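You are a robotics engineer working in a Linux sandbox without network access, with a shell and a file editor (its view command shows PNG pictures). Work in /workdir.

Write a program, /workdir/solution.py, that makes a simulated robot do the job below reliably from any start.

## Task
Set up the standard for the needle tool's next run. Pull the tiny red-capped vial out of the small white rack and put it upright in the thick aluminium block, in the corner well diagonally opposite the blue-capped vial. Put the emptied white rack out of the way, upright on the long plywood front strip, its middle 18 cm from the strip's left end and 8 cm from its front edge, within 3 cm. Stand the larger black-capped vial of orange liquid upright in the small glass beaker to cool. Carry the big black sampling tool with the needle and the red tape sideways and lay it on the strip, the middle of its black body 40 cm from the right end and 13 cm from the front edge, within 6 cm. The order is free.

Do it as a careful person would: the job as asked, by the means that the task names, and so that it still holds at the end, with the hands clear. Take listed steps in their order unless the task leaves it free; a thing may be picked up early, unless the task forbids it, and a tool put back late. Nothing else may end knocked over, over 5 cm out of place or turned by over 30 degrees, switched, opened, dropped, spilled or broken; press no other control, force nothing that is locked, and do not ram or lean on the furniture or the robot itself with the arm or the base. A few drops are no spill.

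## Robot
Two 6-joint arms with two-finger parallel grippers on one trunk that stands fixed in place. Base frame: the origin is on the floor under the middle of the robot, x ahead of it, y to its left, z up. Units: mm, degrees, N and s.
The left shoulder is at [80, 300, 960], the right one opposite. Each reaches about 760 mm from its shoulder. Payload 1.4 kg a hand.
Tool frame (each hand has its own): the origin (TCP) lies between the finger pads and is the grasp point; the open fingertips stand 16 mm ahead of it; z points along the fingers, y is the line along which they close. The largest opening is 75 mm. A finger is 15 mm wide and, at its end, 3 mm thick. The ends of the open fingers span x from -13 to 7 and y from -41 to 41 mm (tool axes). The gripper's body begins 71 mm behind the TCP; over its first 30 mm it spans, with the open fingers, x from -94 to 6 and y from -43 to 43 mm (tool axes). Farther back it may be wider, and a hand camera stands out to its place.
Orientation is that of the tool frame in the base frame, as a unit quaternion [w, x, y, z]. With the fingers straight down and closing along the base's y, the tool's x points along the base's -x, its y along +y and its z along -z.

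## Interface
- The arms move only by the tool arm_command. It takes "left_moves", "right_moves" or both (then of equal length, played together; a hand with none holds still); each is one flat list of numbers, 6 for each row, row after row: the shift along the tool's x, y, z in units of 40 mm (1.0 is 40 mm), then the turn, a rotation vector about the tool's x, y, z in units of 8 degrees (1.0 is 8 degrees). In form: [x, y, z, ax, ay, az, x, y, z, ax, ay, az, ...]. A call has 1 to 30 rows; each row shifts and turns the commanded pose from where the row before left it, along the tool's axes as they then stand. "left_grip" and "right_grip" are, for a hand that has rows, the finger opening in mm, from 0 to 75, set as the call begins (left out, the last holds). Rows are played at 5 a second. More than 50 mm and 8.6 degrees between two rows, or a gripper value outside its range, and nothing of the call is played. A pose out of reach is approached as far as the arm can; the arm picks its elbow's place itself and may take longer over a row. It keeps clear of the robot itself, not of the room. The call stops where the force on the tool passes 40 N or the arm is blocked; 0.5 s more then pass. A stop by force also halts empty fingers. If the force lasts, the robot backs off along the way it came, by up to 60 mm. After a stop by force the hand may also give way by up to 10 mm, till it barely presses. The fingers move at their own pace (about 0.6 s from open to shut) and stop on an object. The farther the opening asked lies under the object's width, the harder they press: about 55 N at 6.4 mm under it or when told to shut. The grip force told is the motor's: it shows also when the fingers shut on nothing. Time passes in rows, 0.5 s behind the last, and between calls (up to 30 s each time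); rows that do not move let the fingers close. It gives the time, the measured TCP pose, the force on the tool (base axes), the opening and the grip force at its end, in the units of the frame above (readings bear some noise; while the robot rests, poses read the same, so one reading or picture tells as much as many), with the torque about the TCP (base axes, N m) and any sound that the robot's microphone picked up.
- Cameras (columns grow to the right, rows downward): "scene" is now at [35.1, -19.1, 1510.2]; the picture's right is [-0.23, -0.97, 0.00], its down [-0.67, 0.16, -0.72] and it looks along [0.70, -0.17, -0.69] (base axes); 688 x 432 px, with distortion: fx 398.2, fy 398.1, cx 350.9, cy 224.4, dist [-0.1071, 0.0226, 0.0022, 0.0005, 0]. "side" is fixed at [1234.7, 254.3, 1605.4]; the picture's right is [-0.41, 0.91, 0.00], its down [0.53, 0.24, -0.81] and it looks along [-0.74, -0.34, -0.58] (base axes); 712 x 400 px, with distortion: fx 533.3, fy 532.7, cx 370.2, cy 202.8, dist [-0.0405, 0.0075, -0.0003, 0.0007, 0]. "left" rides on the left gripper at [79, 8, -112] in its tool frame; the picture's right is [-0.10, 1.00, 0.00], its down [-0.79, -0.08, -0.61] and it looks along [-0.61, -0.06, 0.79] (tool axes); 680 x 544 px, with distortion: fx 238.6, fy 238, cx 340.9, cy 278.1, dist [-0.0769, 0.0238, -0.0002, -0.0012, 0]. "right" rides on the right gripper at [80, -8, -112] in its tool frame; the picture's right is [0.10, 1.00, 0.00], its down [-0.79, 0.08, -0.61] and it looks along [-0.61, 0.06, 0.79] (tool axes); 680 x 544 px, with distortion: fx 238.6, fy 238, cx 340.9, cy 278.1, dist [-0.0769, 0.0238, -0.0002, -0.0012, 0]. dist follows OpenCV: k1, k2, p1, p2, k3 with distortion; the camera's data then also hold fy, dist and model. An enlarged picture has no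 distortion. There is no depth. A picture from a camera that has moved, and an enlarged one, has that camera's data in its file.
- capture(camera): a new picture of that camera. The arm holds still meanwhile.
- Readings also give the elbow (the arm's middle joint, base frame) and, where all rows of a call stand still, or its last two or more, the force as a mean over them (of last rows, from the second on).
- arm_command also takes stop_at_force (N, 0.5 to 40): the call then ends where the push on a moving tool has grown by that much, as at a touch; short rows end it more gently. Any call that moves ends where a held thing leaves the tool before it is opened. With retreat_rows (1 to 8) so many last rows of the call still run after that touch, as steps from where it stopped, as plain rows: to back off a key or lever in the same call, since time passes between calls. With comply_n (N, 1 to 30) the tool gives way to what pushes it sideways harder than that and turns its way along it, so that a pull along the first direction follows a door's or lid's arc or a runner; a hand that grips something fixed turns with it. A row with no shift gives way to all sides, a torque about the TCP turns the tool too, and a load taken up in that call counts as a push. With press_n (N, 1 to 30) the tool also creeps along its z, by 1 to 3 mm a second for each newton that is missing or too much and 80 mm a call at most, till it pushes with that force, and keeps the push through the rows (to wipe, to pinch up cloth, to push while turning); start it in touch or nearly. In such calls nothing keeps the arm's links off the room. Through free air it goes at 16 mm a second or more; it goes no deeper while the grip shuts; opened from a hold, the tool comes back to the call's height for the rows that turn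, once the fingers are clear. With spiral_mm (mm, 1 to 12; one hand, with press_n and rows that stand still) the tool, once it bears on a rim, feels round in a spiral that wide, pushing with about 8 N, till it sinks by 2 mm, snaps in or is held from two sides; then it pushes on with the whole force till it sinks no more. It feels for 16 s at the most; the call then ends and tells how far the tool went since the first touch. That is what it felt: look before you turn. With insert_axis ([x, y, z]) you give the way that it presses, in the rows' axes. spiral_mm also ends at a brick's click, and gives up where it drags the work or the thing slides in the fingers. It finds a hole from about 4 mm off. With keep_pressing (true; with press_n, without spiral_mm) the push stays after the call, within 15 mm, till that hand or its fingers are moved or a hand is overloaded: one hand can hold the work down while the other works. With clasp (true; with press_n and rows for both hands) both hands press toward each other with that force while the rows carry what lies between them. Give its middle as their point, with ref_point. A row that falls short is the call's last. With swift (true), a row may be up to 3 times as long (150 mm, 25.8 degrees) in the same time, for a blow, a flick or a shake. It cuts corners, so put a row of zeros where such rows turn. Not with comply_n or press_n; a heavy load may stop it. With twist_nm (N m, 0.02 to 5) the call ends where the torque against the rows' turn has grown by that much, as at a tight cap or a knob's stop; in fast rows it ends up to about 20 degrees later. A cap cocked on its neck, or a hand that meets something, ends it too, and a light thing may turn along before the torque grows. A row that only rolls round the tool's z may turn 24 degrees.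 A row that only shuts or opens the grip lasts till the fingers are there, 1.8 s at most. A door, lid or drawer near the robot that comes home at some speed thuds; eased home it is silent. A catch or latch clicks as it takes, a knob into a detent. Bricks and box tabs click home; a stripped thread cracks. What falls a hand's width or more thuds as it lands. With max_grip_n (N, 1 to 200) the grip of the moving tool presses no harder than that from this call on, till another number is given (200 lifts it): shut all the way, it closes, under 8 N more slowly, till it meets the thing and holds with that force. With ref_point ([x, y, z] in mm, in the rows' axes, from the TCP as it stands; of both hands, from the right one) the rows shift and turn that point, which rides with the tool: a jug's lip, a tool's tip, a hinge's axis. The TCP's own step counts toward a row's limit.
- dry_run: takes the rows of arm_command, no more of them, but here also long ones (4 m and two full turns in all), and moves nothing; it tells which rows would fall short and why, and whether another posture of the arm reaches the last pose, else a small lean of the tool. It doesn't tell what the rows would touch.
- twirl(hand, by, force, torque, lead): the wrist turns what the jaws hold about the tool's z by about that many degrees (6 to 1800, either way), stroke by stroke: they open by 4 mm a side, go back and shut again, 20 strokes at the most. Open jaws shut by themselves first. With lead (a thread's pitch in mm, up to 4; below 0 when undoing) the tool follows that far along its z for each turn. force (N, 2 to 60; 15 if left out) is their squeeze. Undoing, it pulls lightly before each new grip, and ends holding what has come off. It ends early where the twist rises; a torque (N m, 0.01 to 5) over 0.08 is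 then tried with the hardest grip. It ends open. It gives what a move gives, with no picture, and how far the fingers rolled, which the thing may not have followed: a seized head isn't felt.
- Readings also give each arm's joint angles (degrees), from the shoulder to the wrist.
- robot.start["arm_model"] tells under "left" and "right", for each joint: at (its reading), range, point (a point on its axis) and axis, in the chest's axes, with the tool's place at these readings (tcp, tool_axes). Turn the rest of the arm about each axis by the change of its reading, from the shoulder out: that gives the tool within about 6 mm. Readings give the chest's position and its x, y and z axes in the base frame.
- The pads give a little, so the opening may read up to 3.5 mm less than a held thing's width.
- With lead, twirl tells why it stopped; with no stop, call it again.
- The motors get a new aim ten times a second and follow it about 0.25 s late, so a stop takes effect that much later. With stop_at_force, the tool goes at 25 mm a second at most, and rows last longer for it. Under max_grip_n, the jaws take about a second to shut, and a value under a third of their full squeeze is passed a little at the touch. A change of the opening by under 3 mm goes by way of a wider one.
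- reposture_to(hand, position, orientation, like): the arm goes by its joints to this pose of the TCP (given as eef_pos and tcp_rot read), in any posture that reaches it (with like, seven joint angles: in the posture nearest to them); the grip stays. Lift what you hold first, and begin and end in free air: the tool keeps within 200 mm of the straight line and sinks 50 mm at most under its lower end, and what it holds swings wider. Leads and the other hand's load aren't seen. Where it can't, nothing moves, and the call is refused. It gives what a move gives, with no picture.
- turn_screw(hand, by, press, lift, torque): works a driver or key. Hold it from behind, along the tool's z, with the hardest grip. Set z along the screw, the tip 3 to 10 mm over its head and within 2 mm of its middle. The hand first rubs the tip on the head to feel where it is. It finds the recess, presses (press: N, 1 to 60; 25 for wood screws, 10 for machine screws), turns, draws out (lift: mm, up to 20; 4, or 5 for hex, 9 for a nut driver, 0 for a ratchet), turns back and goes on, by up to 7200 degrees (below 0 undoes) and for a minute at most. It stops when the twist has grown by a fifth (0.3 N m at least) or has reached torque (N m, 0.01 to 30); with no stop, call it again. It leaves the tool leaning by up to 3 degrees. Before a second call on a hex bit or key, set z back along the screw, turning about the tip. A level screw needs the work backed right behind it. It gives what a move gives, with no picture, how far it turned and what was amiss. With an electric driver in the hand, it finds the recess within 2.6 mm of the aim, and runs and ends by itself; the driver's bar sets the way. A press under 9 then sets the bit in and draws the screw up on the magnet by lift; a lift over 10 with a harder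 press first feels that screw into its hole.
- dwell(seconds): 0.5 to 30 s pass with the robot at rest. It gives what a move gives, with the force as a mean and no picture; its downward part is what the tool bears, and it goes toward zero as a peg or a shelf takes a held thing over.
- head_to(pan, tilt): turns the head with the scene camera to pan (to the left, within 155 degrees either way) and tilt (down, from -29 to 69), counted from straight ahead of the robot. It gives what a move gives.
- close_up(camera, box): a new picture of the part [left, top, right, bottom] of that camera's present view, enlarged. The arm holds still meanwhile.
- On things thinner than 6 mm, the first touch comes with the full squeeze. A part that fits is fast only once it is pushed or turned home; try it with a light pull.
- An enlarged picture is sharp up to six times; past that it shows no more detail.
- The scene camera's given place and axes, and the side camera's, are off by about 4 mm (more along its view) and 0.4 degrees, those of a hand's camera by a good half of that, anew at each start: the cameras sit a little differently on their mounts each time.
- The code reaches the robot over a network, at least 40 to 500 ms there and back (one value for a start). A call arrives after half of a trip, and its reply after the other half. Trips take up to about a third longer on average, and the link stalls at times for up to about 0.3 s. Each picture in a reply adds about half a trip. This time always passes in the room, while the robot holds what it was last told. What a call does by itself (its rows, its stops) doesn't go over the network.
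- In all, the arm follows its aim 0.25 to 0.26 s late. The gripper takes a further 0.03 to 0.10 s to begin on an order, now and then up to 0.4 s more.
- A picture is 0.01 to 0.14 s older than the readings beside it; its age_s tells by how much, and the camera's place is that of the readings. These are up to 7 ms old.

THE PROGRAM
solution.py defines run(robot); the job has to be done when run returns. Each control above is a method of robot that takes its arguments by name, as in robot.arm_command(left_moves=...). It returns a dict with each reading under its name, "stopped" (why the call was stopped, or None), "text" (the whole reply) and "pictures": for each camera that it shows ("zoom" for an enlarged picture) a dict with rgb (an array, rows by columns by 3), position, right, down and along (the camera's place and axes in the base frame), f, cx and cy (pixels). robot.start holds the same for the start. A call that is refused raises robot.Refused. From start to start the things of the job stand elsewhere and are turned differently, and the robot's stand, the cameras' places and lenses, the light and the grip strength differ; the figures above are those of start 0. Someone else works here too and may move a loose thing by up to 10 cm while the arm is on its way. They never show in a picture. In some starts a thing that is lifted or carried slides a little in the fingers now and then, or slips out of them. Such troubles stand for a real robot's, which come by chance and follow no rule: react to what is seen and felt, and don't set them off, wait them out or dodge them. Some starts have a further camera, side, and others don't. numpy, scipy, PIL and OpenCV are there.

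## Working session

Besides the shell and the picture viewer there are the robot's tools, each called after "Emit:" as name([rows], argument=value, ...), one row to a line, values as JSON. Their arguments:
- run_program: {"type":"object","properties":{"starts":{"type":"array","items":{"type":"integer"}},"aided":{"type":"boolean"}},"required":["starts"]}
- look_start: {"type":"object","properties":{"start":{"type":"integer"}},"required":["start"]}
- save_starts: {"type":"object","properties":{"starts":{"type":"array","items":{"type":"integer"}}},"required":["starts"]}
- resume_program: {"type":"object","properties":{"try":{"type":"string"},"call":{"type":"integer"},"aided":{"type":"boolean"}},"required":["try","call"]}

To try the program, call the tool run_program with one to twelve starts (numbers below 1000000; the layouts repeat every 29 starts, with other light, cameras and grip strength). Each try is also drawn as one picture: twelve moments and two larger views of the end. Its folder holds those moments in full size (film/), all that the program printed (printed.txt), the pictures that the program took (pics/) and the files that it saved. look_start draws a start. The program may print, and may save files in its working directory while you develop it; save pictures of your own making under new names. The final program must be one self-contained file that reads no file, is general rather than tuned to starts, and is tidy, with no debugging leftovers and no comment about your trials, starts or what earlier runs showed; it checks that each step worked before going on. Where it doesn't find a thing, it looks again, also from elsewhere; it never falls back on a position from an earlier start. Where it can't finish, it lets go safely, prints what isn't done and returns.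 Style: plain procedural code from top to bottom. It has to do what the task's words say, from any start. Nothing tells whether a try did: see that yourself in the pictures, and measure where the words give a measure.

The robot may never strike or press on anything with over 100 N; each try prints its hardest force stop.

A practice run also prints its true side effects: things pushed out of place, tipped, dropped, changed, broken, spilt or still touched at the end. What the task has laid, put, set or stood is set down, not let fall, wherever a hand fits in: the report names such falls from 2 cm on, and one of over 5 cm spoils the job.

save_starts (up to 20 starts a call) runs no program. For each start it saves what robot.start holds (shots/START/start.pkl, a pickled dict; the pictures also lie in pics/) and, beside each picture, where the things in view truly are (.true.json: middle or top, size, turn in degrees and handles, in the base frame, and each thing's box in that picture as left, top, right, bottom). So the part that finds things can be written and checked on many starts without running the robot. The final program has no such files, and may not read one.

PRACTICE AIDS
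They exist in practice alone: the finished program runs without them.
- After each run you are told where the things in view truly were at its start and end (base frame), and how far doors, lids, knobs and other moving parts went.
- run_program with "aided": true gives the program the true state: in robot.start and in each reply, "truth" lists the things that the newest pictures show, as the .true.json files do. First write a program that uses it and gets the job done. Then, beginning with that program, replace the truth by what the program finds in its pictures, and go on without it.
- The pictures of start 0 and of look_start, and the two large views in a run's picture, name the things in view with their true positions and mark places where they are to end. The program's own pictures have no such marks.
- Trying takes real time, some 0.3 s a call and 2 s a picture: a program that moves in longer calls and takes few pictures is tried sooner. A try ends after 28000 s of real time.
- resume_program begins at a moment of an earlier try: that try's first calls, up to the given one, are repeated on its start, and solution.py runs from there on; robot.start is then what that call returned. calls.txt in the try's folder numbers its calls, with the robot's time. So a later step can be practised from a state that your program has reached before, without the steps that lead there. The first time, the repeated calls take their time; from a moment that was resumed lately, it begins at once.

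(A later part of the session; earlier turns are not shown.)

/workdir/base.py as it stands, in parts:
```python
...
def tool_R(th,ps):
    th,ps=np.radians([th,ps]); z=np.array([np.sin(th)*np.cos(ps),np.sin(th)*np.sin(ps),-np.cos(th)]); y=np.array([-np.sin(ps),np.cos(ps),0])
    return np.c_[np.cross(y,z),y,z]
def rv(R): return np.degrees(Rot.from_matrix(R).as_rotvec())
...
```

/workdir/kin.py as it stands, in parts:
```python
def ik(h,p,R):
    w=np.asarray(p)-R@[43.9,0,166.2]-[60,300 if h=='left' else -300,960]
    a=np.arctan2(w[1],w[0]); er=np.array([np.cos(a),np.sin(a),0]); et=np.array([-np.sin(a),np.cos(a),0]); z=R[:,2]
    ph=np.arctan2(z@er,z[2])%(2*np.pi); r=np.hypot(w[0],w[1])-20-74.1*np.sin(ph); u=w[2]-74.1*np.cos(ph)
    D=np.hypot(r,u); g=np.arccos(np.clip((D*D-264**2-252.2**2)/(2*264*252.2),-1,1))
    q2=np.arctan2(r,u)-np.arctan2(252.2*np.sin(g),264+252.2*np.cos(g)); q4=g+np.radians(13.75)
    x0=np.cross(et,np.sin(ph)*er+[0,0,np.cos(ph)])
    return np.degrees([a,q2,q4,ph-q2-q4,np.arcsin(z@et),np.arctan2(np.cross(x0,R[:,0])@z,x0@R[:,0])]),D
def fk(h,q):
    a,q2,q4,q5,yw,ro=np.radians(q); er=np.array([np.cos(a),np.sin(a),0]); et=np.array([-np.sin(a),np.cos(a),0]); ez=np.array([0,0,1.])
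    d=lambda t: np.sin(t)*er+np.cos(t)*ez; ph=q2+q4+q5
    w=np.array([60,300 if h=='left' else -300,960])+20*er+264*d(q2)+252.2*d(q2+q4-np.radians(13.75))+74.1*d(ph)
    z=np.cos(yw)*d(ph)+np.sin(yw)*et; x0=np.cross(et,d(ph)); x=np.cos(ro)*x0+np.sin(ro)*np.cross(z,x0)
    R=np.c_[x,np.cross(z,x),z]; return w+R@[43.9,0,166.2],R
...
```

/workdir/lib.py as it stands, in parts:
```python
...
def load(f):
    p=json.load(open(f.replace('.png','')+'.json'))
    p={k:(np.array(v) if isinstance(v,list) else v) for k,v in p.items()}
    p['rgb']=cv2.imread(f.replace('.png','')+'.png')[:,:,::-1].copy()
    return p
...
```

View /tmp/m.png

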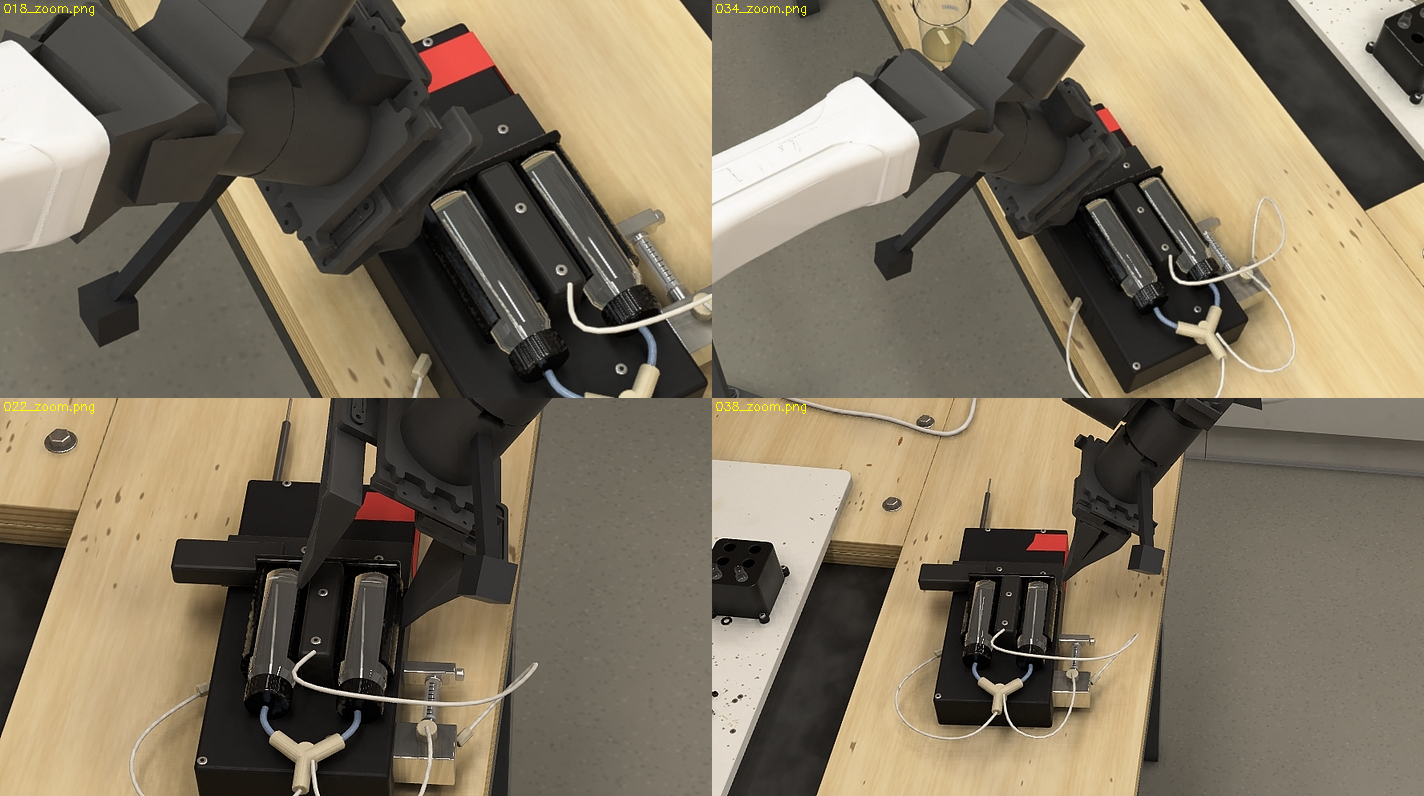

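View /tmp/m2.png

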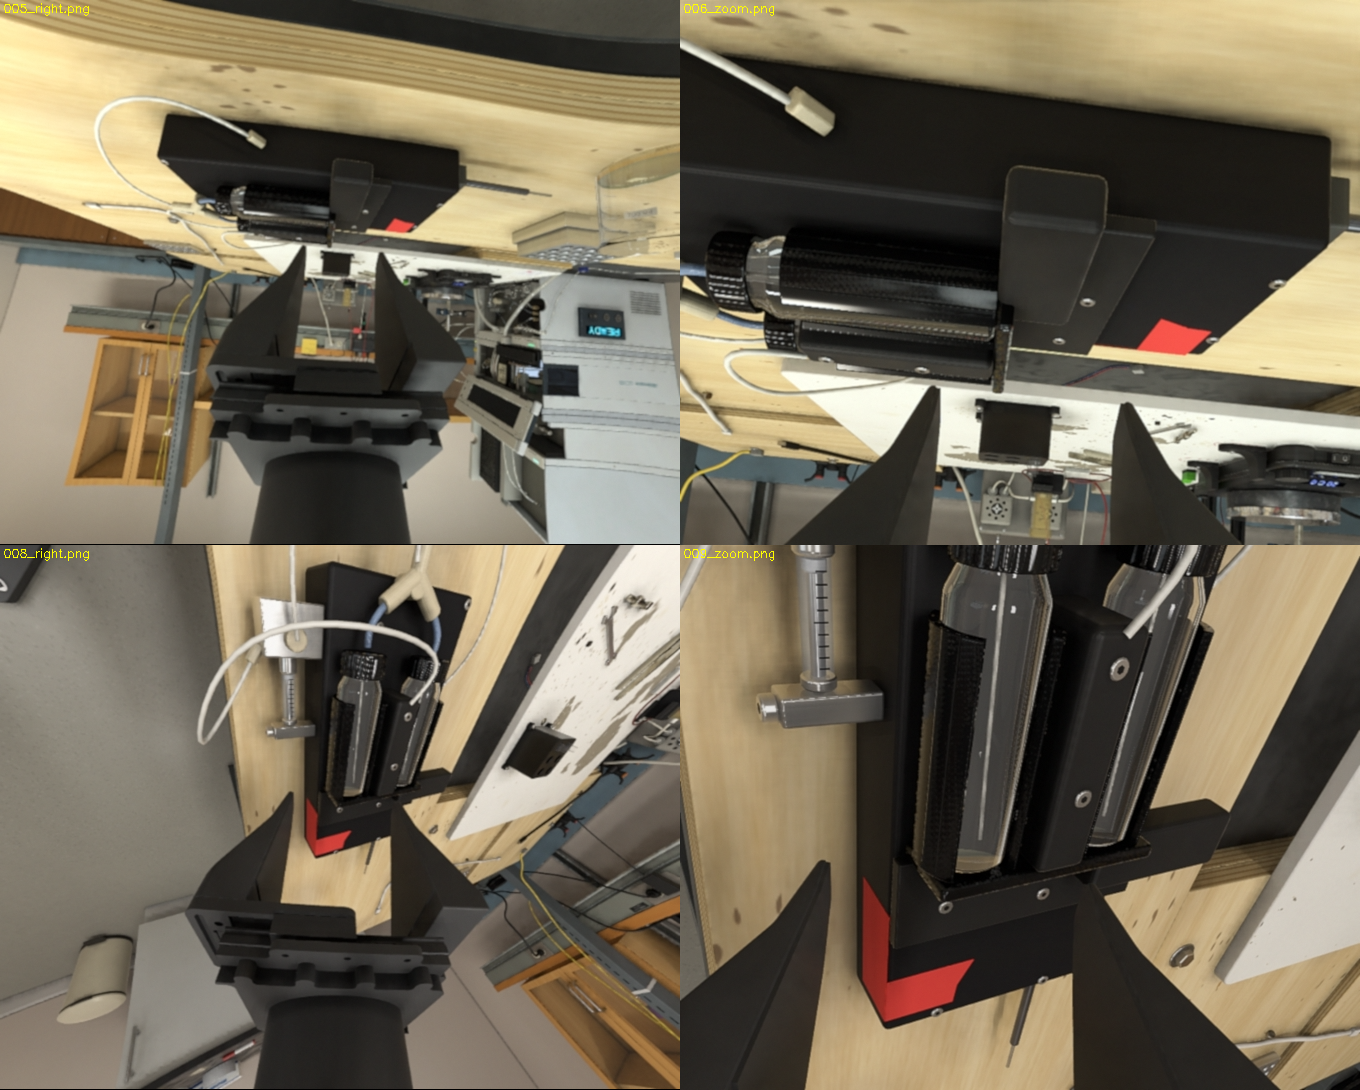

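```bash
cd /workdir; python -c "
import pickle,numpy as np
np.set_printoptions(precision=1,suppress=True,linewidth=200)
L=pickle.load(open('runs/007_start16/log.pkl','rb'))
for h,c,m,r in L[7:]: print('%.1f'%r['clock'],c-m,r['right_eef_pos'],r['right_wrist_force'],r['right_wrist_torque'],(r['stopped'] or '')[:30])
print(L[-5][3]['text'][:900])
"; tail -20 runs/007_start16/calls.txt | cut -c1-150
```

```text
19.9 [-0.   0.3  0.3 -0.3  0.1 -0.3] [488.4, -194.1, 979.1] [-3.1, 0.0, -0.1] [-0.04, -0.08, -0.05] 
21.4 [-0.  -0.3 -0.4 -2.2 -0.5 -0.5] [488.9, -194.3, 979.9] [2.3, 0.8, 1.2] [-0.01, 0.43, -0.05] 
22.7 [ 0.  -1.1 -1.2 -4.  -1.1 -0.6] [489.3, -194.5, 980.4] [-3.6, -1.0, -6.1] [0.1, -0.07, -0.07] 
24.0 [ 0.  -1.9 -2.3 -5.6 -1.5 -0.9] [489.7, -194.7, 981.4] [-9.5, -2.1, -10.4] [0.42, 0.07, -0.06] 
25.4 [-0.1 -2.5 -2.9 -7.3 -2.  -1.3] [486.1, -194.2, 985.0] [-0.8, 0.1, -7.2] [0.38, 0.31, 0.01] 
26.9 [ 0.1 -2.8 -3.6 -7.5 -2.3 -1.3] [484.0, -195.3, 1001.9] [-2.5, -0.4, -13.1] [0.35, 0.26, -0.03] 
28.0 [ 0.1 -3.5 -3.5 -8.  -2.5 -1.3] [487.4, -193.3, 1014.8] [-0.9, 0.7, -11.5] [0.36, 0.29, 0.01] 
28.9 [ 0.  -3.8 -3.4 -8.5 -2.8 -1.4] [486.9, -192.0, 1016.8] [0.7, 0.0, -12.7] [0.41, 0.35, 0.1] 
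29.7 [ 0.  -3.6 -3.2 -9.  -3.2 -1.2] [486.6, -192.6, 1021.8] [2.1, 1.2, -9.4] [0.39, 0.45, 0.03] 
31.1 [ -0.   -4.5  -4.4 -14.7  -5.2  -1.8] [463.8, -193.8, 992.2] [-0.6, 0.5, -4.0] [0.24, 0.26, 0.08] stopped in row 1 (right hand):
38.8 [ -0.6  -6.7  -2.6 -13.7  -3.1   0.7] [476.2, -290.7, 991.6] [5.6, 1.2, -3.4] [0.38, 0.12, 0.07] 
42.1 [ -0.1  -3.5  -2.9 -12.4  -2.5   1.4] [480.2, -292.9, 981.8] [1.4, 0.7, 1.5] [0.43, -0.07, 0.06] 
45.3 [-0.   1.  -0.9 -1.7 -0.5  2.6] [478.0, -293.7, 976.5] [4.3, 2.2, 12.0] [-0.07, 0.52, -0.05] 
47.2 [ 0.6  1.1 -1.4 -1.7 -0.6  2.7] [476.0, -298.2, 974.1] [1.4, 0.2, 11.5] [0.12, 0.03, 0.02] 
49.1 [ 0.5 -2.6 -2.  -5.5 -0.3  2.3] [433.7, -297.7, 976.1] [2.2, -0.7, 0.6] [0.07, -0.1, -0.02] 
clock: 38.8
left_eef_pos: [265.6, 587.0, 886.6]
left_tcp_rot: [0.0, -0.002, 1.0, 0.006]
left_wrist_force: [-0.9, 0.2, 0.3]
left_wrist_torque: [0.03, 0.01, 0.02]
left_opening: 75.0
left_grip_force: 0.1
left_joint angles: [-48.8, 26.0, 0.0, 93.9, 59.5, 90.5, -48.6]
left_elbow: [149.4, 400.3, 1197.9]
right_eef_pos: [476.2, -290.7, 991.6]
right_tcp_rot: [0.346, -0.002, 0.938, 0.014]
right_wrist_force: [5.6, 1.2, -3.4]
right_wrist_torque: [0.38, 0.12, 0.07]
right_opening: 26.1
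right_grip_force: 58.6
right_joint angles: [0.7, 4.8, 0.0, 103.6, 31.1, 88.9, 0.9]
right_elbow: [100.1, -299.0, 1223.0]
right joints allow a turn about the tool's z of: [120.0, -120.0]
chest position: [-0.0, -0.0, 960.2]
chest axes: [[1.0, 0.0, -0.0001], [0.0, 1.0, 0.0], [0.0001, 0.0, 1.0]]
head pan, tilt: [5.6, 51.5]
stops so far: 1
16 17.6 s capture
17 17.8 s close_up
18 19.9 s arm_command
19 21.4 s arm_command
20 22.7 s arm_command
21 24.0 s arm_command
22 25.4 s arm_command
23 26.9 s arm_command
24 28.0 s arm_command
25 28.9 s arm_command
26 29.7 s arm_command
27 31.1 s arm_command
28 31.2 s capture
29 32.0 s close_up
30 35.7 s dwell
31 38.8 s arm_command
32 42.1 s arm_command
33 45.3 s arm_command
34 47.2 s arm_command
35 49.1 s arm_command
```

```bash
cd /workdir; cat base.py kin.py > /tmp/bk.py; python -c "
exec(open('/tmp/bk.py').read())
L=pickle.load(open('runs/007_start16/log.pkl','rb'))
pm=None
for h,c,m,r in L[8:17]:
    pc,Rc=fk(h,c); p,R=fk(h,m)
    s='' if pm is None else 'vs prev meas %.1f mm %.1f deg'%(np.linalg.norm(pc-pm),np.linalg.norm(rv(Rc@Rm.T)))
    print('%.1f'%r['clock'],pc-p,'%.1f mm %.1f deg'%(np.linalg.norm(pc-p),np.linalg.norm(rv(Rc@R.T))),s, ik(h,pc,Rc)[1]); pm,Rm=p,R
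print(L[16][3]['text'][:300])
"
```

```text
21.4 [ 8.7  0.6 10.9] 14.0 mm 2.9 deg  349.79131393449836
22.7 [17.   1.5 28.1] 32.8 mm 6.3 deg vs prev meas 33.5 mm 6.3 deg 353.080600614376
24.0 [24.3  2.2 46.3] 52.4 mm 9.6 deg vs prev meas 53.4 mm 9.7 deg 356.97710974091814
25.4 [31.   1.7 61.1] 68.6 mm 12.7 deg vs prev meas 70.3 mm 11.4 deg 364.2660252874786
26.9 [31.7  2.3 69.3] 76.2 mm 14.0 deg vs prev meas 91.1 mm 12.7 deg 380.6043425148006
28.0 [29.6  1.5 75.7] 81.3 mm 15.0 deg vs prev meas 94.6 mm 15.9 deg 387.529571500536
28.9 [29.6 -0.1 79.5] 84.8 mm 15.8 deg vs prev meas 86.6 mm 16.0 deg 387.21043792829636
29.7 [30.3 -1.1 78.1] 83.8 mm 15.9 deg vs prev meas 88.4 mm 16.5 deg 386.89990894843555
31.1 [ 54.7  -0.7 106. ] 119.3 mm 23.9 deg vs prev meas 82.8 mm 16.1 deg 386.2349607162548
clock: 31.1
left_eef_pos: [265.6, 587.0, 886.6]
left_tcp_rot: [0.0, -0.002, 1.0, 0.006]
left_wrist_force: [0.0, -0.3, -0.6]
left_wrist_torque: [-0.02, -0.02, 0.0]
left_opening: 75.0
left_grip_force: 0.0
left_joint angles: [-48.8, 26.0, 0.0, 93.9, 59.5, 90.5, -48.6]
left_elbow: [149.4, 400.3, 1197.9]
```

```bash
cd /workdir; mkdir -p old src; mv base.py e1.py e2.py e3.py kin.py vis0.py toolba.py manh.py old/; cat > src/a_head.py <<'EOF'
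from types import SimpleNamespace

import cv2
import numpy as np
from scipy.optimize import least_squares
from scipy.spatial.transform import Rotation

TABLE = 907.0
UP = np.array([0.0, 0.0, 1.0])
state = SimpleNamespace(robot=None, reading=None, arms={}, things={}, strip=None)


class Trouble(Exception):
    """A step did not work out."""

EOF
cat > src/b_geom.py <<'EOF'

# ---------------------------------------------------------------- geometry

def turn(vector):
    return Rotation.from_rotvec(np.radians(vector)).as_matrix()


def turn_of(matrix):
    return np.degrees(Rotation.from_matrix(matrix).as_rotvec())


def yawed(angle):
    return turn([0, 0, angle])


def wrapped(angle, period=360):
    return (angle + period / 2) % period - period / 2


def hand_axes(lean, heading, roll=0):
    """Fingers leaning forward from straight down, pointing along a heading, rolled about themselves."""
    return yawed(heading) @ turn([0, 180 - lean, 0]) @ yawed(roll)


def place(points, pose):
    """Points of a thing's own frame in the base frame, for a pose (x, y, yaw)."""
    return np.asarray(points, float) @ yawed(pose[2]).T + [pose[0], pose[1], 0]


# ---------------------------------------------------------------- arm model

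UPPER_ARM, FOREARM, WRIST_LINK, ELBOW_STRAIGHT = 264.0, 252.2, 74.1, 13.75
WRIST_TO_TCP = np.array([43.9, 0.0, 166.2])
JOINT_LOW = np.array([-100, -80, 22, -84, -84, -115])
JOINT_HIGH = np.array([100, 110, 165, 84, 84, 115])
STIFFNESS = np.array([80, 80, 80, 10, 10, 10.0])
SKEW_SPREAD = np.array([0.6, 0.9, 0.9, 1.2, 1.5, 1.5])
MAX_STRETCH = 508.0


def forward(arm, joints):
    """TCP and tool axes for the joints: swing, shoulder, elbow, wrist pitch, yaw and roll."""
    swing, shoulder, elbow, pitch, yaw, roll = np.radians(joints)
    out = np.array([np.cos(swing), np.sin(swing), 0])
    side = np.array([-np.sin(swing), np.cos(swing), 0])
    upper, fore, last = (np.sin(a) * out + np.cos(a) * UP for a in (
        shoulder, shoulder + elbow - np.radians(ELBOW_STRAIGHT), shoulder + elbow + pitch))
    z = np.cos(yaw) * last + np.sin(yaw) * side
    x = np.cross(side, last)
    x = np.cos(roll) * x + np.sin(roll) * np.cross(z, x)
    axes = np.c_[x, np.cross(z, x), z]
    wrist = arm.root + 20 * out + UPPER_ARM * upper + FOREARM * fore + WRIST_LINK * last
    return wrist + axes @ WRIST_TO_TCP, axes


def inverse(arm, tcp, axes):
    """Joints for a tool pose, and how far the arm stretches for it."""
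    wrist = tcp - axes @ WRIST_TO_TCP - arm.root
    swing = np.arctan2(wrist[1], wrist[0])
    out = np.array([np.cos(swing), np.sin(swing), 0])
    side = np.array([-np.sin(swing), np.cos(swing), 0])
    x, z = axes[:, 0], axes[:, 2]
    last = np.arctan2(z @ out, z[2]) % (2 * np.pi)
    ahead = wrist @ out - 20 - WRIST_LINK * np.sin(last)
    above = wrist[2] - WRIST_LINK * np.cos(last)
    stretch = np.hypot(ahead, above)
    bend = np.arccos(np.clip((stretch ** 2 - UPPER_ARM ** 2 - FOREARM ** 2) / (2 * UPPER_ARM * FOREARM), -1, 1))
    shoulder = np.arctan2(ahead, above) - np.arctan2(FOREARM * np.sin(bend), UPPER_ARM + FOREARM * np.cos(bend))
    elbow = bend + np.radians(ELBOW_STRAIGHT)
    unrolled = np.cos(last) * out - np.sin(last) * UP
    roll = np.arctan2(np.cross(unrolled, x) @ z, unrolled @ x)
    return np.degrees([swing, shoulder, elbow, last - shoulder - elbow, np.arcsin(z @ side), roll]), stretch


def jacobian(arm, joints, point=(0, 0, 0)):
    """Shift (mm) of a point given in tool axes, and turn (degrees) of the tool, per degree of each joint."""
    tcp, axes = forward(arm, joints)
    moved = [forward(arm, joints + 0.01 * unit) for unit in np.eye(6)]
    return np.array([np.r_[p - tcp + (a - axes) @ point, turn_of(a @ axes.T)] for p, a in moved]).T / 0.01


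def reachable(arm, tcp, axes, limit=MAX_STRETCH):
    joints, stretch = inverse(arm, tcp - arm.rise * UP, axes)
    return stretch <= limit and np.all(joints > JOINT_LOW) and np.all(joints < JOINT_HIGH)


def read_pose(arm):
    w, x, y, z = state.reading[arm.name + '_tcp_rot']
    return np.array(state.reading[arm.name + '_eef_pos']), Rotation.from_quat([x, y, z, w]).as_matrix()


def read_joints(arm):
    return inverse(arm, *read_pose(arm))[0]


def true_pose(arm):
    """The read pose, corrected by what the hand camera has shown of the joints' skew and the hand's height."""
    tcp, axes = forward(arm, read_joints(arm) + arm.skew)
    return tcp + arm.rise * UP, axes


def joints_for(arm, tcp, axes):
    if not reachable(arm, tcp, axes, MAX_STRETCH + 5):
        raise Trouble('a pose is out of reach')
    return inverse(arm, tcp - arm.rise * UP, axes)[0] - arm.skew


def opening(arm):
    return state.reading[arm.name + '_opening']


def new_arm(name, side):
    arm = SimpleNamespace(name=name, side=side, root=np.array(state.reading['chest position']) + [60, 300 * side, 0],
                          skew=np.zeros(6), rise=0.0, trim=np.zeros(6))
    arm.command = read_pose(arm)
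    return arm

EOF
cat > src/c_move.py <<'EOF'

# ---------------------------------------------------------------- moving

def commanded_joints(arm):
    return inverse(arm, *arm.command)[0]


def play(arm, path, grip=None, **options):
    """Command one row for each set of joints. Tells whether the rows ran without a stop."""
    if grip is not None:
        options[arm.name + '_grip'] = float(grip)
    for first in range(0, len(path), 30):
        rows = []
        for joints in path[first:first + 30]:
            (tcp, axes), (last_tcp, last_axes) = forward(arm, joints), arm.command
            rows += [*(last_axes.T @ (tcp - last_tcp) / 40), *(turn_of(last_axes.T @ axes) / 8)]
            arm.command = tcp, axes
        state.reading = state.robot.arm_command(**{arm.name + '_moves': [float(v) for v in rows]}, **options)
        log('play', arm.name, path[-1], read_joints(arm), state.reading)  #DEBUG
        if state.reading['stopped']:
            say('STOP', arm.name, state.reading['stopped'][:110])  #DEBUG
            arm.command = read_pose(arm)
            arm.trim = np.zeros(6)
            return False
    return True


def run_through(arm, waypoints, pace, grip=None, **options):
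    """Move through joint waypoints at an even pace (mm a row)."""
    points = np.array([commanded_joints(arm), *waypoints])
    poses = [forward(arm, joints) for joints in points]
    lengths = [max(np.linalg.norm(p - q), 7 * np.abs(j - k).max(), 6 * np.linalg.norm(turn_of(a.T @ b)), 1e-6)
               for (p, a), (q, b), j, k in zip(poses, poses[1:], points, points[1:])]
    along = np.r_[0, np.cumsum(lengths)]
    stations = np.linspace(0, along[-1], int(along[-1] / pace) + 2)[1:]
    return play(arm, np.array([np.interp(stations, along, column) for column in points.T]).T, grip, **options)


def line(arm, start, end):
    """Joint waypoints along a straight line between two tool poses."""
    (p, a), (q, b) = start, end
    joints_for(arm, q, b)
    shares = np.linspace(0, 1, int(np.linalg.norm(q - p) / 15) + 2)[1:]
    return [inverse(arm, p + s * (q - p) - arm.rise * UP, a @ turn(s * turn_of(a.T @ b)))[0] - arm.skew for s in shares]


def move(arm, tcp, axes, pace=12, grip=None):
    if not run_through(arm, np.array(line(arm, true_pose(arm), (tcp, axes))) + arm.trim, pace, grip):
        raise Trouble('the arm was stopped on its way')


def swing(arm, joints, grip=None):
    if not run_through(arm, [joints + arm.trim], 32, grip):
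        raise Trouble('the arm was stopped on its way')


def set_grip(arm, width, **options):
    play(arm, [commanded_joints(arm)] * 5, width, **options)


def settle(arm, tcp, axes, tolerance=1.2, tries=6):
    """Work off the soft joints' sag and friction, until the TCP is where it should be."""
    goal = joints_for(arm, tcp, axes)
    limit = np.array([1.0, 2.0, 2.0, 3.0, 2.5, 2.5])
    for attempt in range(tries):
        joints = read_joints(arm)
        miss = tcp - true_pose(arm)[0]
        if np.linalg.norm(miss) < tolerance and np.abs(goal - joints)[3:].max() < 1.2:
            break
        step = goal - joints
        if np.abs(step[3:]).max() < 1.2 and attempt:
            lever = jacobian(arm, joints)[:3, :3]
            step = np.r_[np.linalg.solve(lever.T @ lever + 0.1 * np.eye(3), lever.T @ miss), 0, 0, 0]
        arm.trim = np.clip(commanded_joints(arm) + step - goal, -limit, limit)
        run_through(arm, [goal + arm.trim], 12)
    say('settle', attempt, tcp - true_pose(arm)[0], arm.trim, level=2)  #DEBUG


def go(arm, tcp, axes, pace=12, grip=None, tolerance=1.2, tries=6):
    move(arm, tcp, axes, pace, grip)
    settle(arm, tcp, axes, tolerance, tries)


def folded(swing_angle):
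    return np.array([swing_angle, -20, 110, 45, 0, 0.0])


def park(arm):
    """Fold the arm above the height of the bench, then swing it out of the head camera's view."""
    swing(arm, folded(read_joints(arm)[0]))
    swing(arm, folded(60 * arm.side), grip=75)

EOF
cat > src/d_cam.py <<'EOF'

# ---------------------------------------------------------------- cameras

def as_view(picture):
    """A picture with its camera as the readings give it."""
    return SimpleNamespace(
        rgb=picture['rgb'], position=np.array(picture['position'], float),
        axes=np.array([picture['right'], picture['down'], picture['along']], float),
        focal=np.array([picture['f'], picture.get('fy', picture['f'])]),
        centre=np.array([picture['cx'], picture['cy']]), dist=np.array(picture.get('dist', np.zeros(5)), float))


def project(view, points):
    seen = (points - view.position) @ view.axes.T
    flat = seen[..., :2] / np.maximum(seen[..., 2:], 1.0)
    if view.dist.any():
        k1, k2, p1, p2 = view.dist[:4]
        square = np.minimum((flat ** 2).sum(-1, keepdims=True), 5.0)
        flat = flat * (1 + k1 * square + k2 * square ** 2 + 2 * (flat @ [p2, p1])[..., None]) + square * [p2, p1]
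    return view.centre + view.focal * flat


def lens(view, scale=1.0):
    return np.array([[view.focal[0] * scale, 0, view.centre[0] * scale],
                     [0, view.focal[1] * scale, view.centre[1] * scale], [0, 0, 1]])


def rays(view, pixels):
    flat = cv2.undistortPoints(np.asarray(pixels, float).reshape(-1, 1, 2), lens(view), view.dist).reshape(-1, 2)
    return np.c_[flat, np.ones(len(flat))] @ view.axes


def on_level(view, pixels, height):
    ways = rays(view, pixels)
    return view.position + ways * (height - view.position[2]) / ways[:, 2:]


def room_turn(view, span):
    """The turn that sets a camera true, from the room's straight edges, which run along the base axes."""
    height, width = view.rgb.shape[:2]
    wide = lens(view, 1.5)
    maps = cv2.initUndistortRectifyMap(lens(view), view.dist, None, wide, (width * 3 // 2, height * 3 // 2), cv2.CV_32FC1)
    grey = cv2.remap(cv2.cvtColor(view.rgb, cv2.COLOR_RGB2GRAY), *maps, cv2.INTER_CUBIC, borderMode=cv2.BORDER_REPLICATE)
    ends = cv2.createLineSegmentDetector().detect(grey)[0].reshape(-1, 2, 2).astype(float)
    length = np.linalg.norm(ends[:, 0] - ends[:, 1], axis=1) / 1.5
    ends = np.dstack([(ends - wide[:2, 2]) / np.diag(wide)[:2], np.ones(ends.shape[:2])])
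    x, y = ends.mean(1).T[:2]
    on_gripper = (width < 1.4 * height) & (((abs(x) < 0.8) & (y > 0.15) & (y < 0.9)) | ((abs(x) < 0.4) & (y > 0.8)))
    keep = (length > 14) & ~on_gripper
    normals = np.cross(ends[keep, 0], ends[keep, 1]) @ view.axes
    normals /= np.linalg.norm(normals, axis=1, keepdims=True)
    length = length[keep]
    steps = np.arange(-span, span + 0.1, 1.0)
    turns = turn(np.stack(np.meshgrid(steps, steps, steps), -1).reshape(-1, 3))
    misfit = np.abs(turns.astype(np.float32) @ normals.T.astype(np.float32)).min(1)
    best = turns[(np.minimum(length, 80) / (1 + (misfit / 0.012) ** 2)).sum(1).argmax()]
    for spread in (0.015, 0.01, 0.007, 0.005, 0.005, 0.004, 0.004):
        turned = normals @ best.T
        axis = np.abs(turned).argmin(1)
        misfit = turned[np.arange(len(axis)), axis]
        slope = np.cross(turned, np.eye(3)[axis])
        noise = np.hypot(spread, 0.12 / length)
        weight = 1 / noise ** 2 / (1 + (misfit / noise) ** 2) ** 2
        normal_matrix = slope.T @ (slope * weight[:, None]) + 100 * np.eye(3)
        best = turn(-np.degrees(np.linalg.solve(normal_matrix, slope.T @ (weight * misfit)))) @ best
    return best


def hand_view(arm, picture):
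    """A hand camera's picture, with the camera where it truly is."""
    view = as_view(picture)
    (read_tcp, read_axes), (tcp, axes) = read_pose(arm), true_pose(arm)
    correction = axes @ read_axes.T
    view.position = tcp + correction @ (view.position - read_tcp)
    view.axes = view.axes @ correction.T
    view.camera = arm.name
    return view


def take(camera):
    state.reading = state.robot.capture(camera=camera)
    return state.reading['pictures'][camera]


def hand_look(arm):
    """Take a picture with the hand camera, and learn the joints' skew from it."""
    picture = take(arm.name)
    error = turn_of(room_turn(hand_view(arm, picture), 3 if arm.skew.any() else 8))
    wanted = turn(error) @ true_pose(arm)[1]
    joints = read_joints(arm)
    for _ in range(2):
        lever = jacobian(arm, joints + arm.skew)[3:] * SKEW_SPREAD
        arm.skew = arm.skew + SKEW_SPREAD * (np.linalg.pinv(lever) @ turn_of(wanted @ true_pose(arm)[1].T))
    say('look', arm.name, error, arm.skew, level=2)  #DEBUG
    return keep(hand_view(arm, picture))  #DEBUG
    return hand_view(arm, picture)


def head_look(target):
    """Turn the head toward a point and take a picture."""
    way = np.asarray(target, float) - [0, 0, 1500]
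    state.robot.head_to(pan=float(np.degrees(np.arctan2(way[1], way[0]))),
                        tilt=float(min(65, np.degrees(np.arctan2(-way[2], np.hypot(way[0], way[1]))))))
    view = as_view(take('scene'))
    view.camera, view.correction = 'scene', np.eye(3)
    return keep(view)  #DEBUG
    return view


def enlarge(view, points, margin=1.1):
    """An enlarged picture, from the camera that took this view, of the part that holds the points."""
    height, width = view.rgb.shape[:2]
    pixels = project(view, np.asarray(points, float))
    low, high = pixels.min(0), pixels.max(0)
    share = np.clip(margin * ((high - low) / [width, height]).max(), 1 / 6, 0.95)
    size = share * np.array([width, height])
    corner = np.clip((low + high - size) / 2, 0, [width, height] - size)
    state.reading = state.robot.close_up(camera=view.camera, box=[int(v) for v in (*corner, *(corner + size))])
    picture = state.reading['pictures']['zoom']
    return keep(as_view(picture) if view.camera == 'scene' else hand_view(state.arms[view.camera], picture))  #DEBUG
    return as_view(picture) if view.camera == 'scene' else hand_view(state.arms[view.camera], picture)

EOF
cat > src/y_debug.py <<'EOF'

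import pickle
np.set_printoptions(precision=1, suppress=True, linewidth=200)
DBG = SimpleNamespace(n=0, tag='', truth={})
def say(*a, level=1):
    s = ' '.join('%.2f' % x if isinstance(x, float) else str(x) for x in a)
    open('log.txt', 'a').write('%.0f %s\n' % (state.reading['clock'], s))
    if level == 0: print(s)
def log(kind, name, cmd, meas, r):
    open('moves.txt', 'a').write('%.1f %s off %s q %s tcp %s op %.1f %.0f F %s %s\n' % (r['clock'], name[0], np.array2string(cmd - meas, precision=2), np.array2string(meas, precision=2), r[name + '_eef_pos'], r[name + '_opening'], r[name + '_grip_force'], r[name + '_wrist_force'], (r['stopped'] or '')[:60] + str(r.get('sound') or '')))
def truth(name=None):
    for t in (state.robot.start.get('truth') or []) if not DBG.truth else []: DBG.truth[t['name']] = t
    for t in state.reading.get('truth') or []: DBG.truth[t['name']] = t
    return DBG.truth if name is None else DBG.truth.get(name)
def keep(view):
    d = dict(vars(view)); d['rgb'] = cv2.imencode('.png', view.rgb[:, :, ::-1])[1]; d['truth'] = dict(truth()); d['clock'] = state.reading['clock']
    d['arms'] = {k: dict(vars(a), pose=true_pose(a), opening=opening(a)) for k, a in state.arms.items()}; d['things'] = dict(state.things)
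    pickle.dump(d, open('v%03d_%s_%s.pkl' % (DBG.n, DBG.tag, getattr(view, 'camera', 'scene') + ('' if view.dist.any() else 'Z')), 'wb')); say('view', DBG.n, DBG.tag, level=2); DBG.n += 1
    return view
def start(robot):
    state.robot, state.reading = robot, robot.start
    state.arms = {'left': new_arm('left', 1), 'right': new_arm('right', -1)}
    return state.arms['left'], state.arms['right']
EOF
cat > e4.py <<'EOF'
def box(c, r, z0, z1): return [[c[0] + a, c[1] + b, z] for a in (-r, r) for b in (-r, r) for z in (z0, z1)]
def run(robot):
    L, R = start(robot); park(L); park(R)
    DBG.tag = 'survey'; v = head_look([600, 230, TABLE]); T = truth()
    C = lambda n: np.array(T[n].get('centre') or T[n]['top'])
    for y in (480, 280, 80): enlarge(v, [[x, y + d, TABLE] for x in (430, 780) for d in (-110, 110)], 1.0)
    DBG.tag = 'sbeaker'; enlarge(v, box(C('small beaker'), 60, 907, 980))
    DBG.tag = 'survey'; v = head_look([600, -350, TABLE]); T = truth()
    DBG.tag = 'stool'; enlarge(v, box(C('needle sampling tool'), 150, 907, 950), 1.0)
    swing(L, folded(0))
    well = C('front right well of the vial block')
    for tag, c, th, r, z in [('vial', C('reaction vial'), 45, 25, 980), ('beaker', C('small beaker'), 45, 40, 980), ('rack', C('red-capped standard vial'), 55, 0, 945), ('block', well, 57, 0, 960)]:
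        DBG.tag = tag; ps = np.degrees(np.arctan2(c[1] - 300, c[0] - 60)); d = yawed(ps)[:, 0]
        p = np.r_[c[:2], 1045] - 35 * d
        while not reachable(L, p, hand_axes(th, ps)): th += 1
        go(L, p, hand_axes(th, ps), pace=25, grip=40); v = hand_look(L)
        enlarge(v, box(c, r, 907, z) if r else box(C('white vial rack') if tag == 'rack' else well + [27, 45, 0], 55, z - 30, z - 10))
    park(L); swing(R, folded(0)); t = T['needle sampling tool']
    pose = np.r_[place([10.2, 56.6, 0], [*t['centre'][:2], t['yaw']])[:2], t['yaw']]; ps = wrapped(t['yaw'], 180); DBG.tag = 'tool'
    far = abs(t['yaw']) < 90
    p = place([-70, -30, 1040] if far else [90, -63, 1040], pose); A = hand_axes(50, ps, 90 if far else 0)
    go(R, p, A, pace=25, grip=40); v = hand_look(R); enlarge(v, place([[u, w, 945] for u in (-50, 70) for w in (-156, 88)], pose), 1.0)
    go(R, p - [-20, 0, 35], A); v = hand_look(R); enlarge(v, place([[u, w, z] for u in (-50, 20) for w in (-90, 30) for z in (941, 975)], pose), 1.0)
EOF
cat > build.sh <<'EOF'
#!/bin/bash
# build.sh [experiment file]
cd /workdir; cat src/[a-x]_*.py src/y_debug.py ${1:-src/z_run.py} > solution.py; python -m py_compile solution.py && wc -l solution.py
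EOF
chmod +x build.sh; ./build.sh e4.py; python - <<'EOF'
exec(open('/workdir/solution.py').read())
exec(open('/workdir/old/base.py').read().split('class W')[0])
print(np.abs(hand_axes(40,20)-tool_R(40,20)).max())
arm=SimpleNamespace(root=np.array([60,300,960.]))
q=np.array([10,20,60,30,15,80.]); print(inverse(arm,*forward(arm,q)))
EOF
```

```text
392 solution.py
1.1102230246251565e-16
(array([10., 20., 60., 30., 15., 80.]), np.float64(474.74606362649945))
```

Emit:
run_program(starts=[0,15,16,21], aided=true)

```text
start 0: the program crashed; ended at 15 s after 6 calls; force stops 0; side effects: none; picture: runs/008_start0/film.png
truly, at the start (base frame, mm): red-capped standard vial middle [568.0, 242.0, 926.0], turned -90.0 degrees; front right well of the vial block top [623.0, 45.0, 926.0], turned -90.0 degrees; reaction vial middle [530.0, 170.0, 942.0], turned -90.0 degrees; small beaker middle [529.0, 107.0, 944.0], turned -44.0 degrees; white vial rack middle [604.0, 224.0, 915.0], turned -90.0 degrees; plywood front strip top [621.0, -135.0, 907.0], turned -90.0 degrees; needle sampling tool middle [659.0, -202.0, 948.0], turned 8.0 degrees; vial cap middle [568.0, 242.0, 942.0], turned -90.0 degrees; reaction vial cap middle [530.0, 170.0, 975.0], turned -90.0 degrees; syringe plunger middle [600.0, -159.0, 931.0], slid to 0.0 (shut 0.0, open 30.0); solvent vial middle [635.0, -148.0, 961.0], turned 8.0 degrees; solvent vial cap middle [634.0, -142.0, 961.0], turned 8.0 degrees; sample vial middle [677.0, 135.0, 942.0], turned -90.0 degrees; aluminum vial block middle [650.0, 90.0, 927.0], turned -90.0 degrees; vial cap middle [677.0, 135.0, 958.0], turned -90.0 degrees; solvent vial middle [687.0, -141.0, 961.0], turned 8.0 degrees
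truly, at the end (base frame, mm): red-capped standard vial middle [568.0, 242.0, 926.0], turned -90.0 degrees; front right well of the vial block top [623.0, 45.0, 926.0], turned -90.0 degrees; reaction vial middle [530.0, 170.0, 942.0], turned -90.0 degrees; small beaker middle [529.0, 107.0, 944.0], turned -44.0 degrees; white vial rack middle [604.0, 224.0, 915.0], turned -90.0 degrees; plywood front strip top [621.0, -135.0, 907.0], turned -90.0 degrees; needle sampling tool middle [659.0, -202.0, 948.0], turned 8.0 degrees
truly, parts that move: syringe plunger slides from 0 (shut) to 30 (open) mm: 0 at the start, 0 to 0 on the way, 0 at the end
Traceback (most recent call last):
  File "solution.py", line 373, in run
    DBG.tag = 'survey'; v = head_look([600, 230, TABLE]); T = truth()
                            ~~~~~~~~~^^^^^^^^^^^^^^^^^^^
  File "solution.py", line 330, in head_look
    return keep(view)  #DEBUG
  File "solution.py", line 362, in keep
    d = dict(vars(view)); d['rgb'] = cv2.imencode('.png', view.rgb[:, :, ::-1])[1]; d['truth'] = dict(truth()); d['clock'] = state.reading['clock']
                                                                                                                             ~~~~~~~~~~~~~^^^^^^^^^
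KeyError: 'clock'

start 15: the program crashed; ended at 12 s after 6 calls; force stops 0; side effects: none; picture: runs/008_start15/film.png
truly, at the start (base frame, mm): red-capped standard vial middle [644.0, 380.0, 926.0], turned -90.0 degrees; front right well of the vial block top [673.0, 45.0, 926.0], turned -90.0 degrees; reaction vial middle [580.0, 170.0, 942.0], turned -90.0 degrees; small beaker middle [569.0, 57.0, 944.0], turned -33.0 degrees; white vial rack middle [680.0, 362.0, 915.0], turned -90.0 degrees; plywood front strip top [671.0, -135.0, 907.0], turned -90.0 degrees; needle sampling tool middle [707.0, -237.0, 948.0], turned 19.0 degrees; syringe plunger middle [641.0, -205.0, 931.0], slid to 0.0 (shut 0.0, open 30.0); solvent vial middle [673.0, -189.0, 961.0], turned 19.0 degrees; solvent vial cap middle [671.0, -183.0, 961.0], turned 19.0 degrees; solvent vial middle [724.0, -172.0, 961.0], turned 19.0 degrees; solvent vial cap middle [722.0, -166.0, 961.0], turned 19.0 degrees; vial cap middle [644.0, 380.0, 942.0], turned -90.0 degrees; lab wipe cloth middle [703.0, 698.0, 872.0]
truly, at the end (base frame, mm): red-capped standard vial middle [644.0, 380.0, 926.0], turned -90.0 degrees; front right well of the vial block top [673.0, 45.0, 926.0], turned -90.0 degrees; reaction vial middle [580.0, 170.0, 942.0], turned -90.0 degrees; small beaker middle [569.0, 57.0, 944.0], turned -33.0 degrees; white vial rack middle [680.0, 362.0, 915.0], turned -90.0 degrees; needle sampling tool middle [707.0, -237.0, 948.0], turned 19.0 degrees
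truly, parts that move: syringe plunger slides from 0 (shut) to 30 (open) mm: 0 at the start, 0 to 0 on the way, 0 at the end
Traceback (most recent call last):
  File "solution.py", line 373, in run
    DBG.tag = 'survey'; v = head_look([600, 230, TABLE]); T = truth()
                            ~~~~~~~~~^^^^^^^^^^^^^^^^^^^
  File "solution.py", line 330, in head_look
    return keep(view)  #DEBUG
  File "solution.py", line 362, in keep
    d = dict(vars(view)); d['rgb'] = cv2.imencode('.png', view.rgb[:, :, ::-1])[1]; d['truth'] = dict(truth()); d['clock'] = state.reading['clock']
                                                                                                                             ~~~~~~~~~~~~~^^^^^^^^^
KeyError: 'clock'

start 16: the program crashed; ended at 12 s after 6 calls; force stops 0; side effects: none; picture: runs/008_start16/film.png
truly, at the start (base frame, mm): red-capped standard vial middle [550.0, 406.0, 926.0], turned -90.0 degrees; front right well of the vial block top [573.0, 95.0, 926.0], turned -90.0 degrees; reaction vial middle [480.0, 220.0, 942.0], turned -90.0 degrees; small beaker middle [470.0, 47.0, 944.0], turned 126.0 degrees; white vial rack middle [586.0, 388.0, 915.0], turned -90.0 degrees; plywood front strip top [571.0, -85.0, 907.0], turned -90.0 degrees; needle sampling tool middle [560.0, -200.0, 948.0], turned 180.0 degrees; solvent vial cap middle [523.0, -263.0, 961.0], turned 180.0 degrees; solvent vial middle [523.0, -257.0, 961.0], turned 180.0 degrees; solvent vial cap middle [576.0, -263.0, 961.0], turned 180.0 degrees; solvent vial middle [576.0, -257.0, 961.0], turned 180.0 degrees; syringe plunger middle [612.0, -252.0, 931.0], slid to 0.0 (shut 0.0, open 30.0); vial cap middle [550.0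, 406.0, 942.0], turned -90.0 degrees; lab wipe cloth middle [603.0, 748.0, 872.0]; reaction vial cap middle [480.0, 220.0, 975.0], turned -90.0 degrees
truly, at the end (base frame, mm): red-capped standard vial middle [550.0, 406.0, 926.0], turned -90.0 degrees; front right well of the vial block top [573.0, 95.0, 926.0], turned -90.0 degrees; reaction vial middle [480.0, 220.0, 942.0], turned -90.0 degrees; small beaker middle [470.0, 47.0, 944.0], turned 126.0 degrees; white vial rack middle [586.0, 388.0, 915.0], turned -90.0 degrees; plywood front strip top [571.0, -85.0, 907.0], turned -90.0 degrees; needle sampling tool middle [560.0, -200.0, 948.0], turned 180.0 degrees; vial cap middle [550.0, 406.0, 942.0], turned -90.0 degrees; solvent vial cap middle [523.0, -263.0, 961.0], turned 180.0 degrees; solvent vial middle [523.0, -257.0, 961.0], turned 180.0 degrees
truly, parts that move: syringe plunger slides from 0 (shut) to 30 (open) mm: 0 at the start, 0 to 0 on the way, 0 at the end
Traceback (most recent call last):
  File "solution.py", line 373, in run
    DBG.tag = 'survey'; v = head_look([600, 230, TABLE]); T = truth()
                            ~~~~~~~~~^^^^^^^^^^^^^^^^^^^
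  File "solution.py", line 330, in head_look
    return keep(view)  #DEBUG
  File "solution.py", line 362, in keep
    d = dict(vars(view)); d['rgb'] = cv2.imencode('.png', view.rgb[:, :, ::-1])[1]; d['truth'] = dict(truth()); d['clock'] = state.reading['clock']
                                                                                                                             ~~~~~~~~~~~~~^^^^^^^^^
KeyError: 'clock'

start 21: the program crashed; ended at 12 s after 6 calls; force stops 0; side effects: none; picture: runs/008_start21/film.png
truly, at the start (base frame, mm): red-capped standard vial middle [475.0, 342.0, 926.0], turned -90.0 degrees; front right well of the vial block top [573.0, 95.0, 926.0], turned -90.0 degrees; reaction vial middle [480.0, 220.0, 942.0], turned -90.0 degrees; small beaker middle [509.0, 98.0, 944.0], turned 72.0 degrees; white vial rack middle [511.0, 324.0, 915.0], turned -90.0 degrees; plywood front strip top [571.0, -85.0, 907.0], turned -90.0 degrees; needle sampling tool middle [553.0, -209.0, 948.0], turned 170.0 degrees; solvent vial cap middle [506.0, -265.0, 961.0], turned 170.0 degrees; solvent vial middle [507.0, -258.0, 961.0], turned 170.0 degrees; solvent vial cap middle [558.0, -274.0, 961.0], turned 170.0 degrees; solvent vial middle [559.0, -268.0, 961.0], turned 170.0 degrees; vial cap middle [475.0, 342.0, 942.0], turned -90.0 degrees; lab wipe cloth middle [603.0, 748.0, 872.0]; reaction vial cap middle [480.0, 220.0, 975.0], turned -90.0 degrees
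truly, at the end (base frame, mm): red-capped standard vial middle [475.0, 342.0, 926.0], turned -90.0 degrees; front right well of the vial block top [573.0, 95.0, 926.0], turned -90.0 degrees; reaction vial middle [480.0, 220.0, 942.0], turned -90.0 degrees; small beaker middle [509.0, 98.0, 944.0], turned 72.0 degrees; white vial rack middle [511.0, 324.0, 915.0], turned -90.0 degrees; plywood front strip top [571.0, -85.0, 907.0], turned -90.0 degrees; needle sampling tool middle [553.0, -209.0, 948.0], turned 170.0 degrees; vial cap middle [475.0, 342.0, 942.0], turned -90.0 degrees; solvent vial cap middle [506.0, -265.0, 961.0], turned 170.0 degrees; solvent vial cap middle [558.0, -274.0, 961.0], turned 170.0 degrees; solvent vial middle [507.0, -258.0, 961.0], turned 170.0 degrees
Traceback (most recent call last):
  File "solution.py", line 373, in run
    DBG.tag = 'survey'; v = head_look([600, 230, TABLE]); T = truth()
                            ~~~~~~~~~^^^^^^^^^^^^^^^^^^^
  File "solution.py", line 330, in head_look
    return keep(view)  #DEBUG
  File "solution.py", line 362, in keep
    d = dict(vars(view)); d['rgb'] = cv2.imencode('.png', view.rgb[:, :, ::-1])[1]; d['truth'] = dict(truth()); d['clock'] = state.reading['clock']
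                                                                                                                             ~~~~~~~~~~~~~^^^^^^^^^
KeyError: 'clock'
```

```bash
cd /workdir; rm -rf runs/008*; python - <<'EOF'
s=open('src/d_cam.py').read()
s=s.replace("""    state.reading = state.robot.capture(camera=camera)
    return state.reading['pictures'][camera]
""","""    return seen(state.robot.capture(camera=camera))['pictures'][camera]  #DEBUG
    return state.robot.capture(camera=camera)['pictures'][camera]
""")
s=s.replace("""    state.reading = state.robot.close_up(camera=view.camera, box=[int(v) for v in (*corner, *(corner + size))])
    picture = state.reading['pictures']['zoom']
""","""    picture = state.robot.close_up(camera=view.camera, box=[int(v) for v in (*corner, *(corner + size))])['pictures']['zoom']
""")
open('src/d_cam.py','w').write(s)
s=open('src/y_debug.py').read()
s=s.replace("""    for t in state.reading.get('truth') or []: DBG.truth[t['name']] = t
""","")
s=s.replace("def keep(view):","""def seen(r):
    truth()
    for t in r.get('truth') or []: DBG.truth[t['name']] = t
    return r
def keep(view):""")
s=s.replace("def log(kind, name, cmd, meas, r):\n","def log(kind, name, cmd, meas, r):\n    seen(r)\n")
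open('src/y_debug.py','w').write(s)
EOF
./build.sh e4.py
```

```text
395 solution.py
```

Emit:
run_program(starts=[0], aided=true)

```text
start 0: the program ran to its end; ended at 71 s after 54 calls; force stops 0; side effects: none; picture: runs/009_start0/film.png
truly, at the start (base frame, mm): red-capped standard vial middle [568.0, 242.0, 926.0], turned -90.0 degrees; front right well of the vial block top [623.0, 45.0, 926.0], turned -90.0 degrees; reaction vial middle [530.0, 170.0, 942.0], turned -90.0 degrees; small beaker middle [529.0, 107.0, 944.0], turned -44.0 degrees; white vial rack middle [604.0, 224.0, 915.0], turned -90.0 degrees; plywood front strip top [621.0, -135.0, 907.0], turned -90.0 degrees; needle sampling tool middle [659.0, -202.0, 948.0], turned 8.0 degrees; vial cap middle [568.0, 242.0, 942.0], turned -90.0 degrees; reaction vial cap middle [530.0, 170.0, 975.0], turned -90.0 degrees; syringe plunger middle [600.0, -159.0, 931.0], slid to 0.0 (shut 0.0, open 30.0); solvent vial middle [635.0, -148.0, 961.0], turned 8.0 degrees; solvent vial cap middle [634.0, -142.0, 961.0], turned 8.0 degrees; sample vial middle [677.0, 135.0, 942.0], turned -90.0 degrees; aluminum vial block middle [650.0, 90.0, 927.0], turned -90.0 degrees; vial cap middle [677.0, 135.0, 958.0], turned -90.0 degrees; solvent vial middle [687.0, -141.0, 961.0], turned 8.0 degrees
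truly, at the end (base frame, mm): red-capped standard vial middle [568.0, 242.0, 926.0], turned -90.0 degrees; front right well of the vial block top [623.0, 45.0, 926.0], turned -90.0 degrees; reaction vial middle [530.0, 170.0, 942.0], turned -90.0 degrees; small beaker middle [529.0, 107.0, 944.0], turned -44.0 degrees; white vial rack middle [604.0, 224.0, 915.0], turned -90.0 degrees; plywood front strip top [621.0, -135.0, 907.0], turned -90.0 degrees; needle sampling tool middle [659.0, -202.0, 948.0], turned 8.0 degrees; solvent vial middle [635.0, -148.0, 961.0], turned 8.0 degrees; syringe plunger middle [600.0, -159.0, 931.0], slid to 0.0 (shut 0.0, open 30.0); solvent vial cap middle [634.0, -142.0, 961.0], turned 8.0 degrees; solvent vial middle [687.0, -141.0, 961.0], turned 8.0 degrees; solvent vial cap middle [686.0, -134.0, 961.0], turned 8.0 degrees; aluminum vial block middle [650.0, 90.0, 927.0], turned -90.0 degrees; open vial middle [910.0, -215.0, 965.0], turned -90.0 degrees; dark nut middle [912.0, -100.0, 922.0], turned -92.0 degrees; open vial middle [937.0, -215.0, 965.0], turned -90.0 degrees
truly, parts that move: syringe plunger slides from 0 (shut) to 30 (open) mm: 0 at the start, 0 to 0 on the way, 0 at the end
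```

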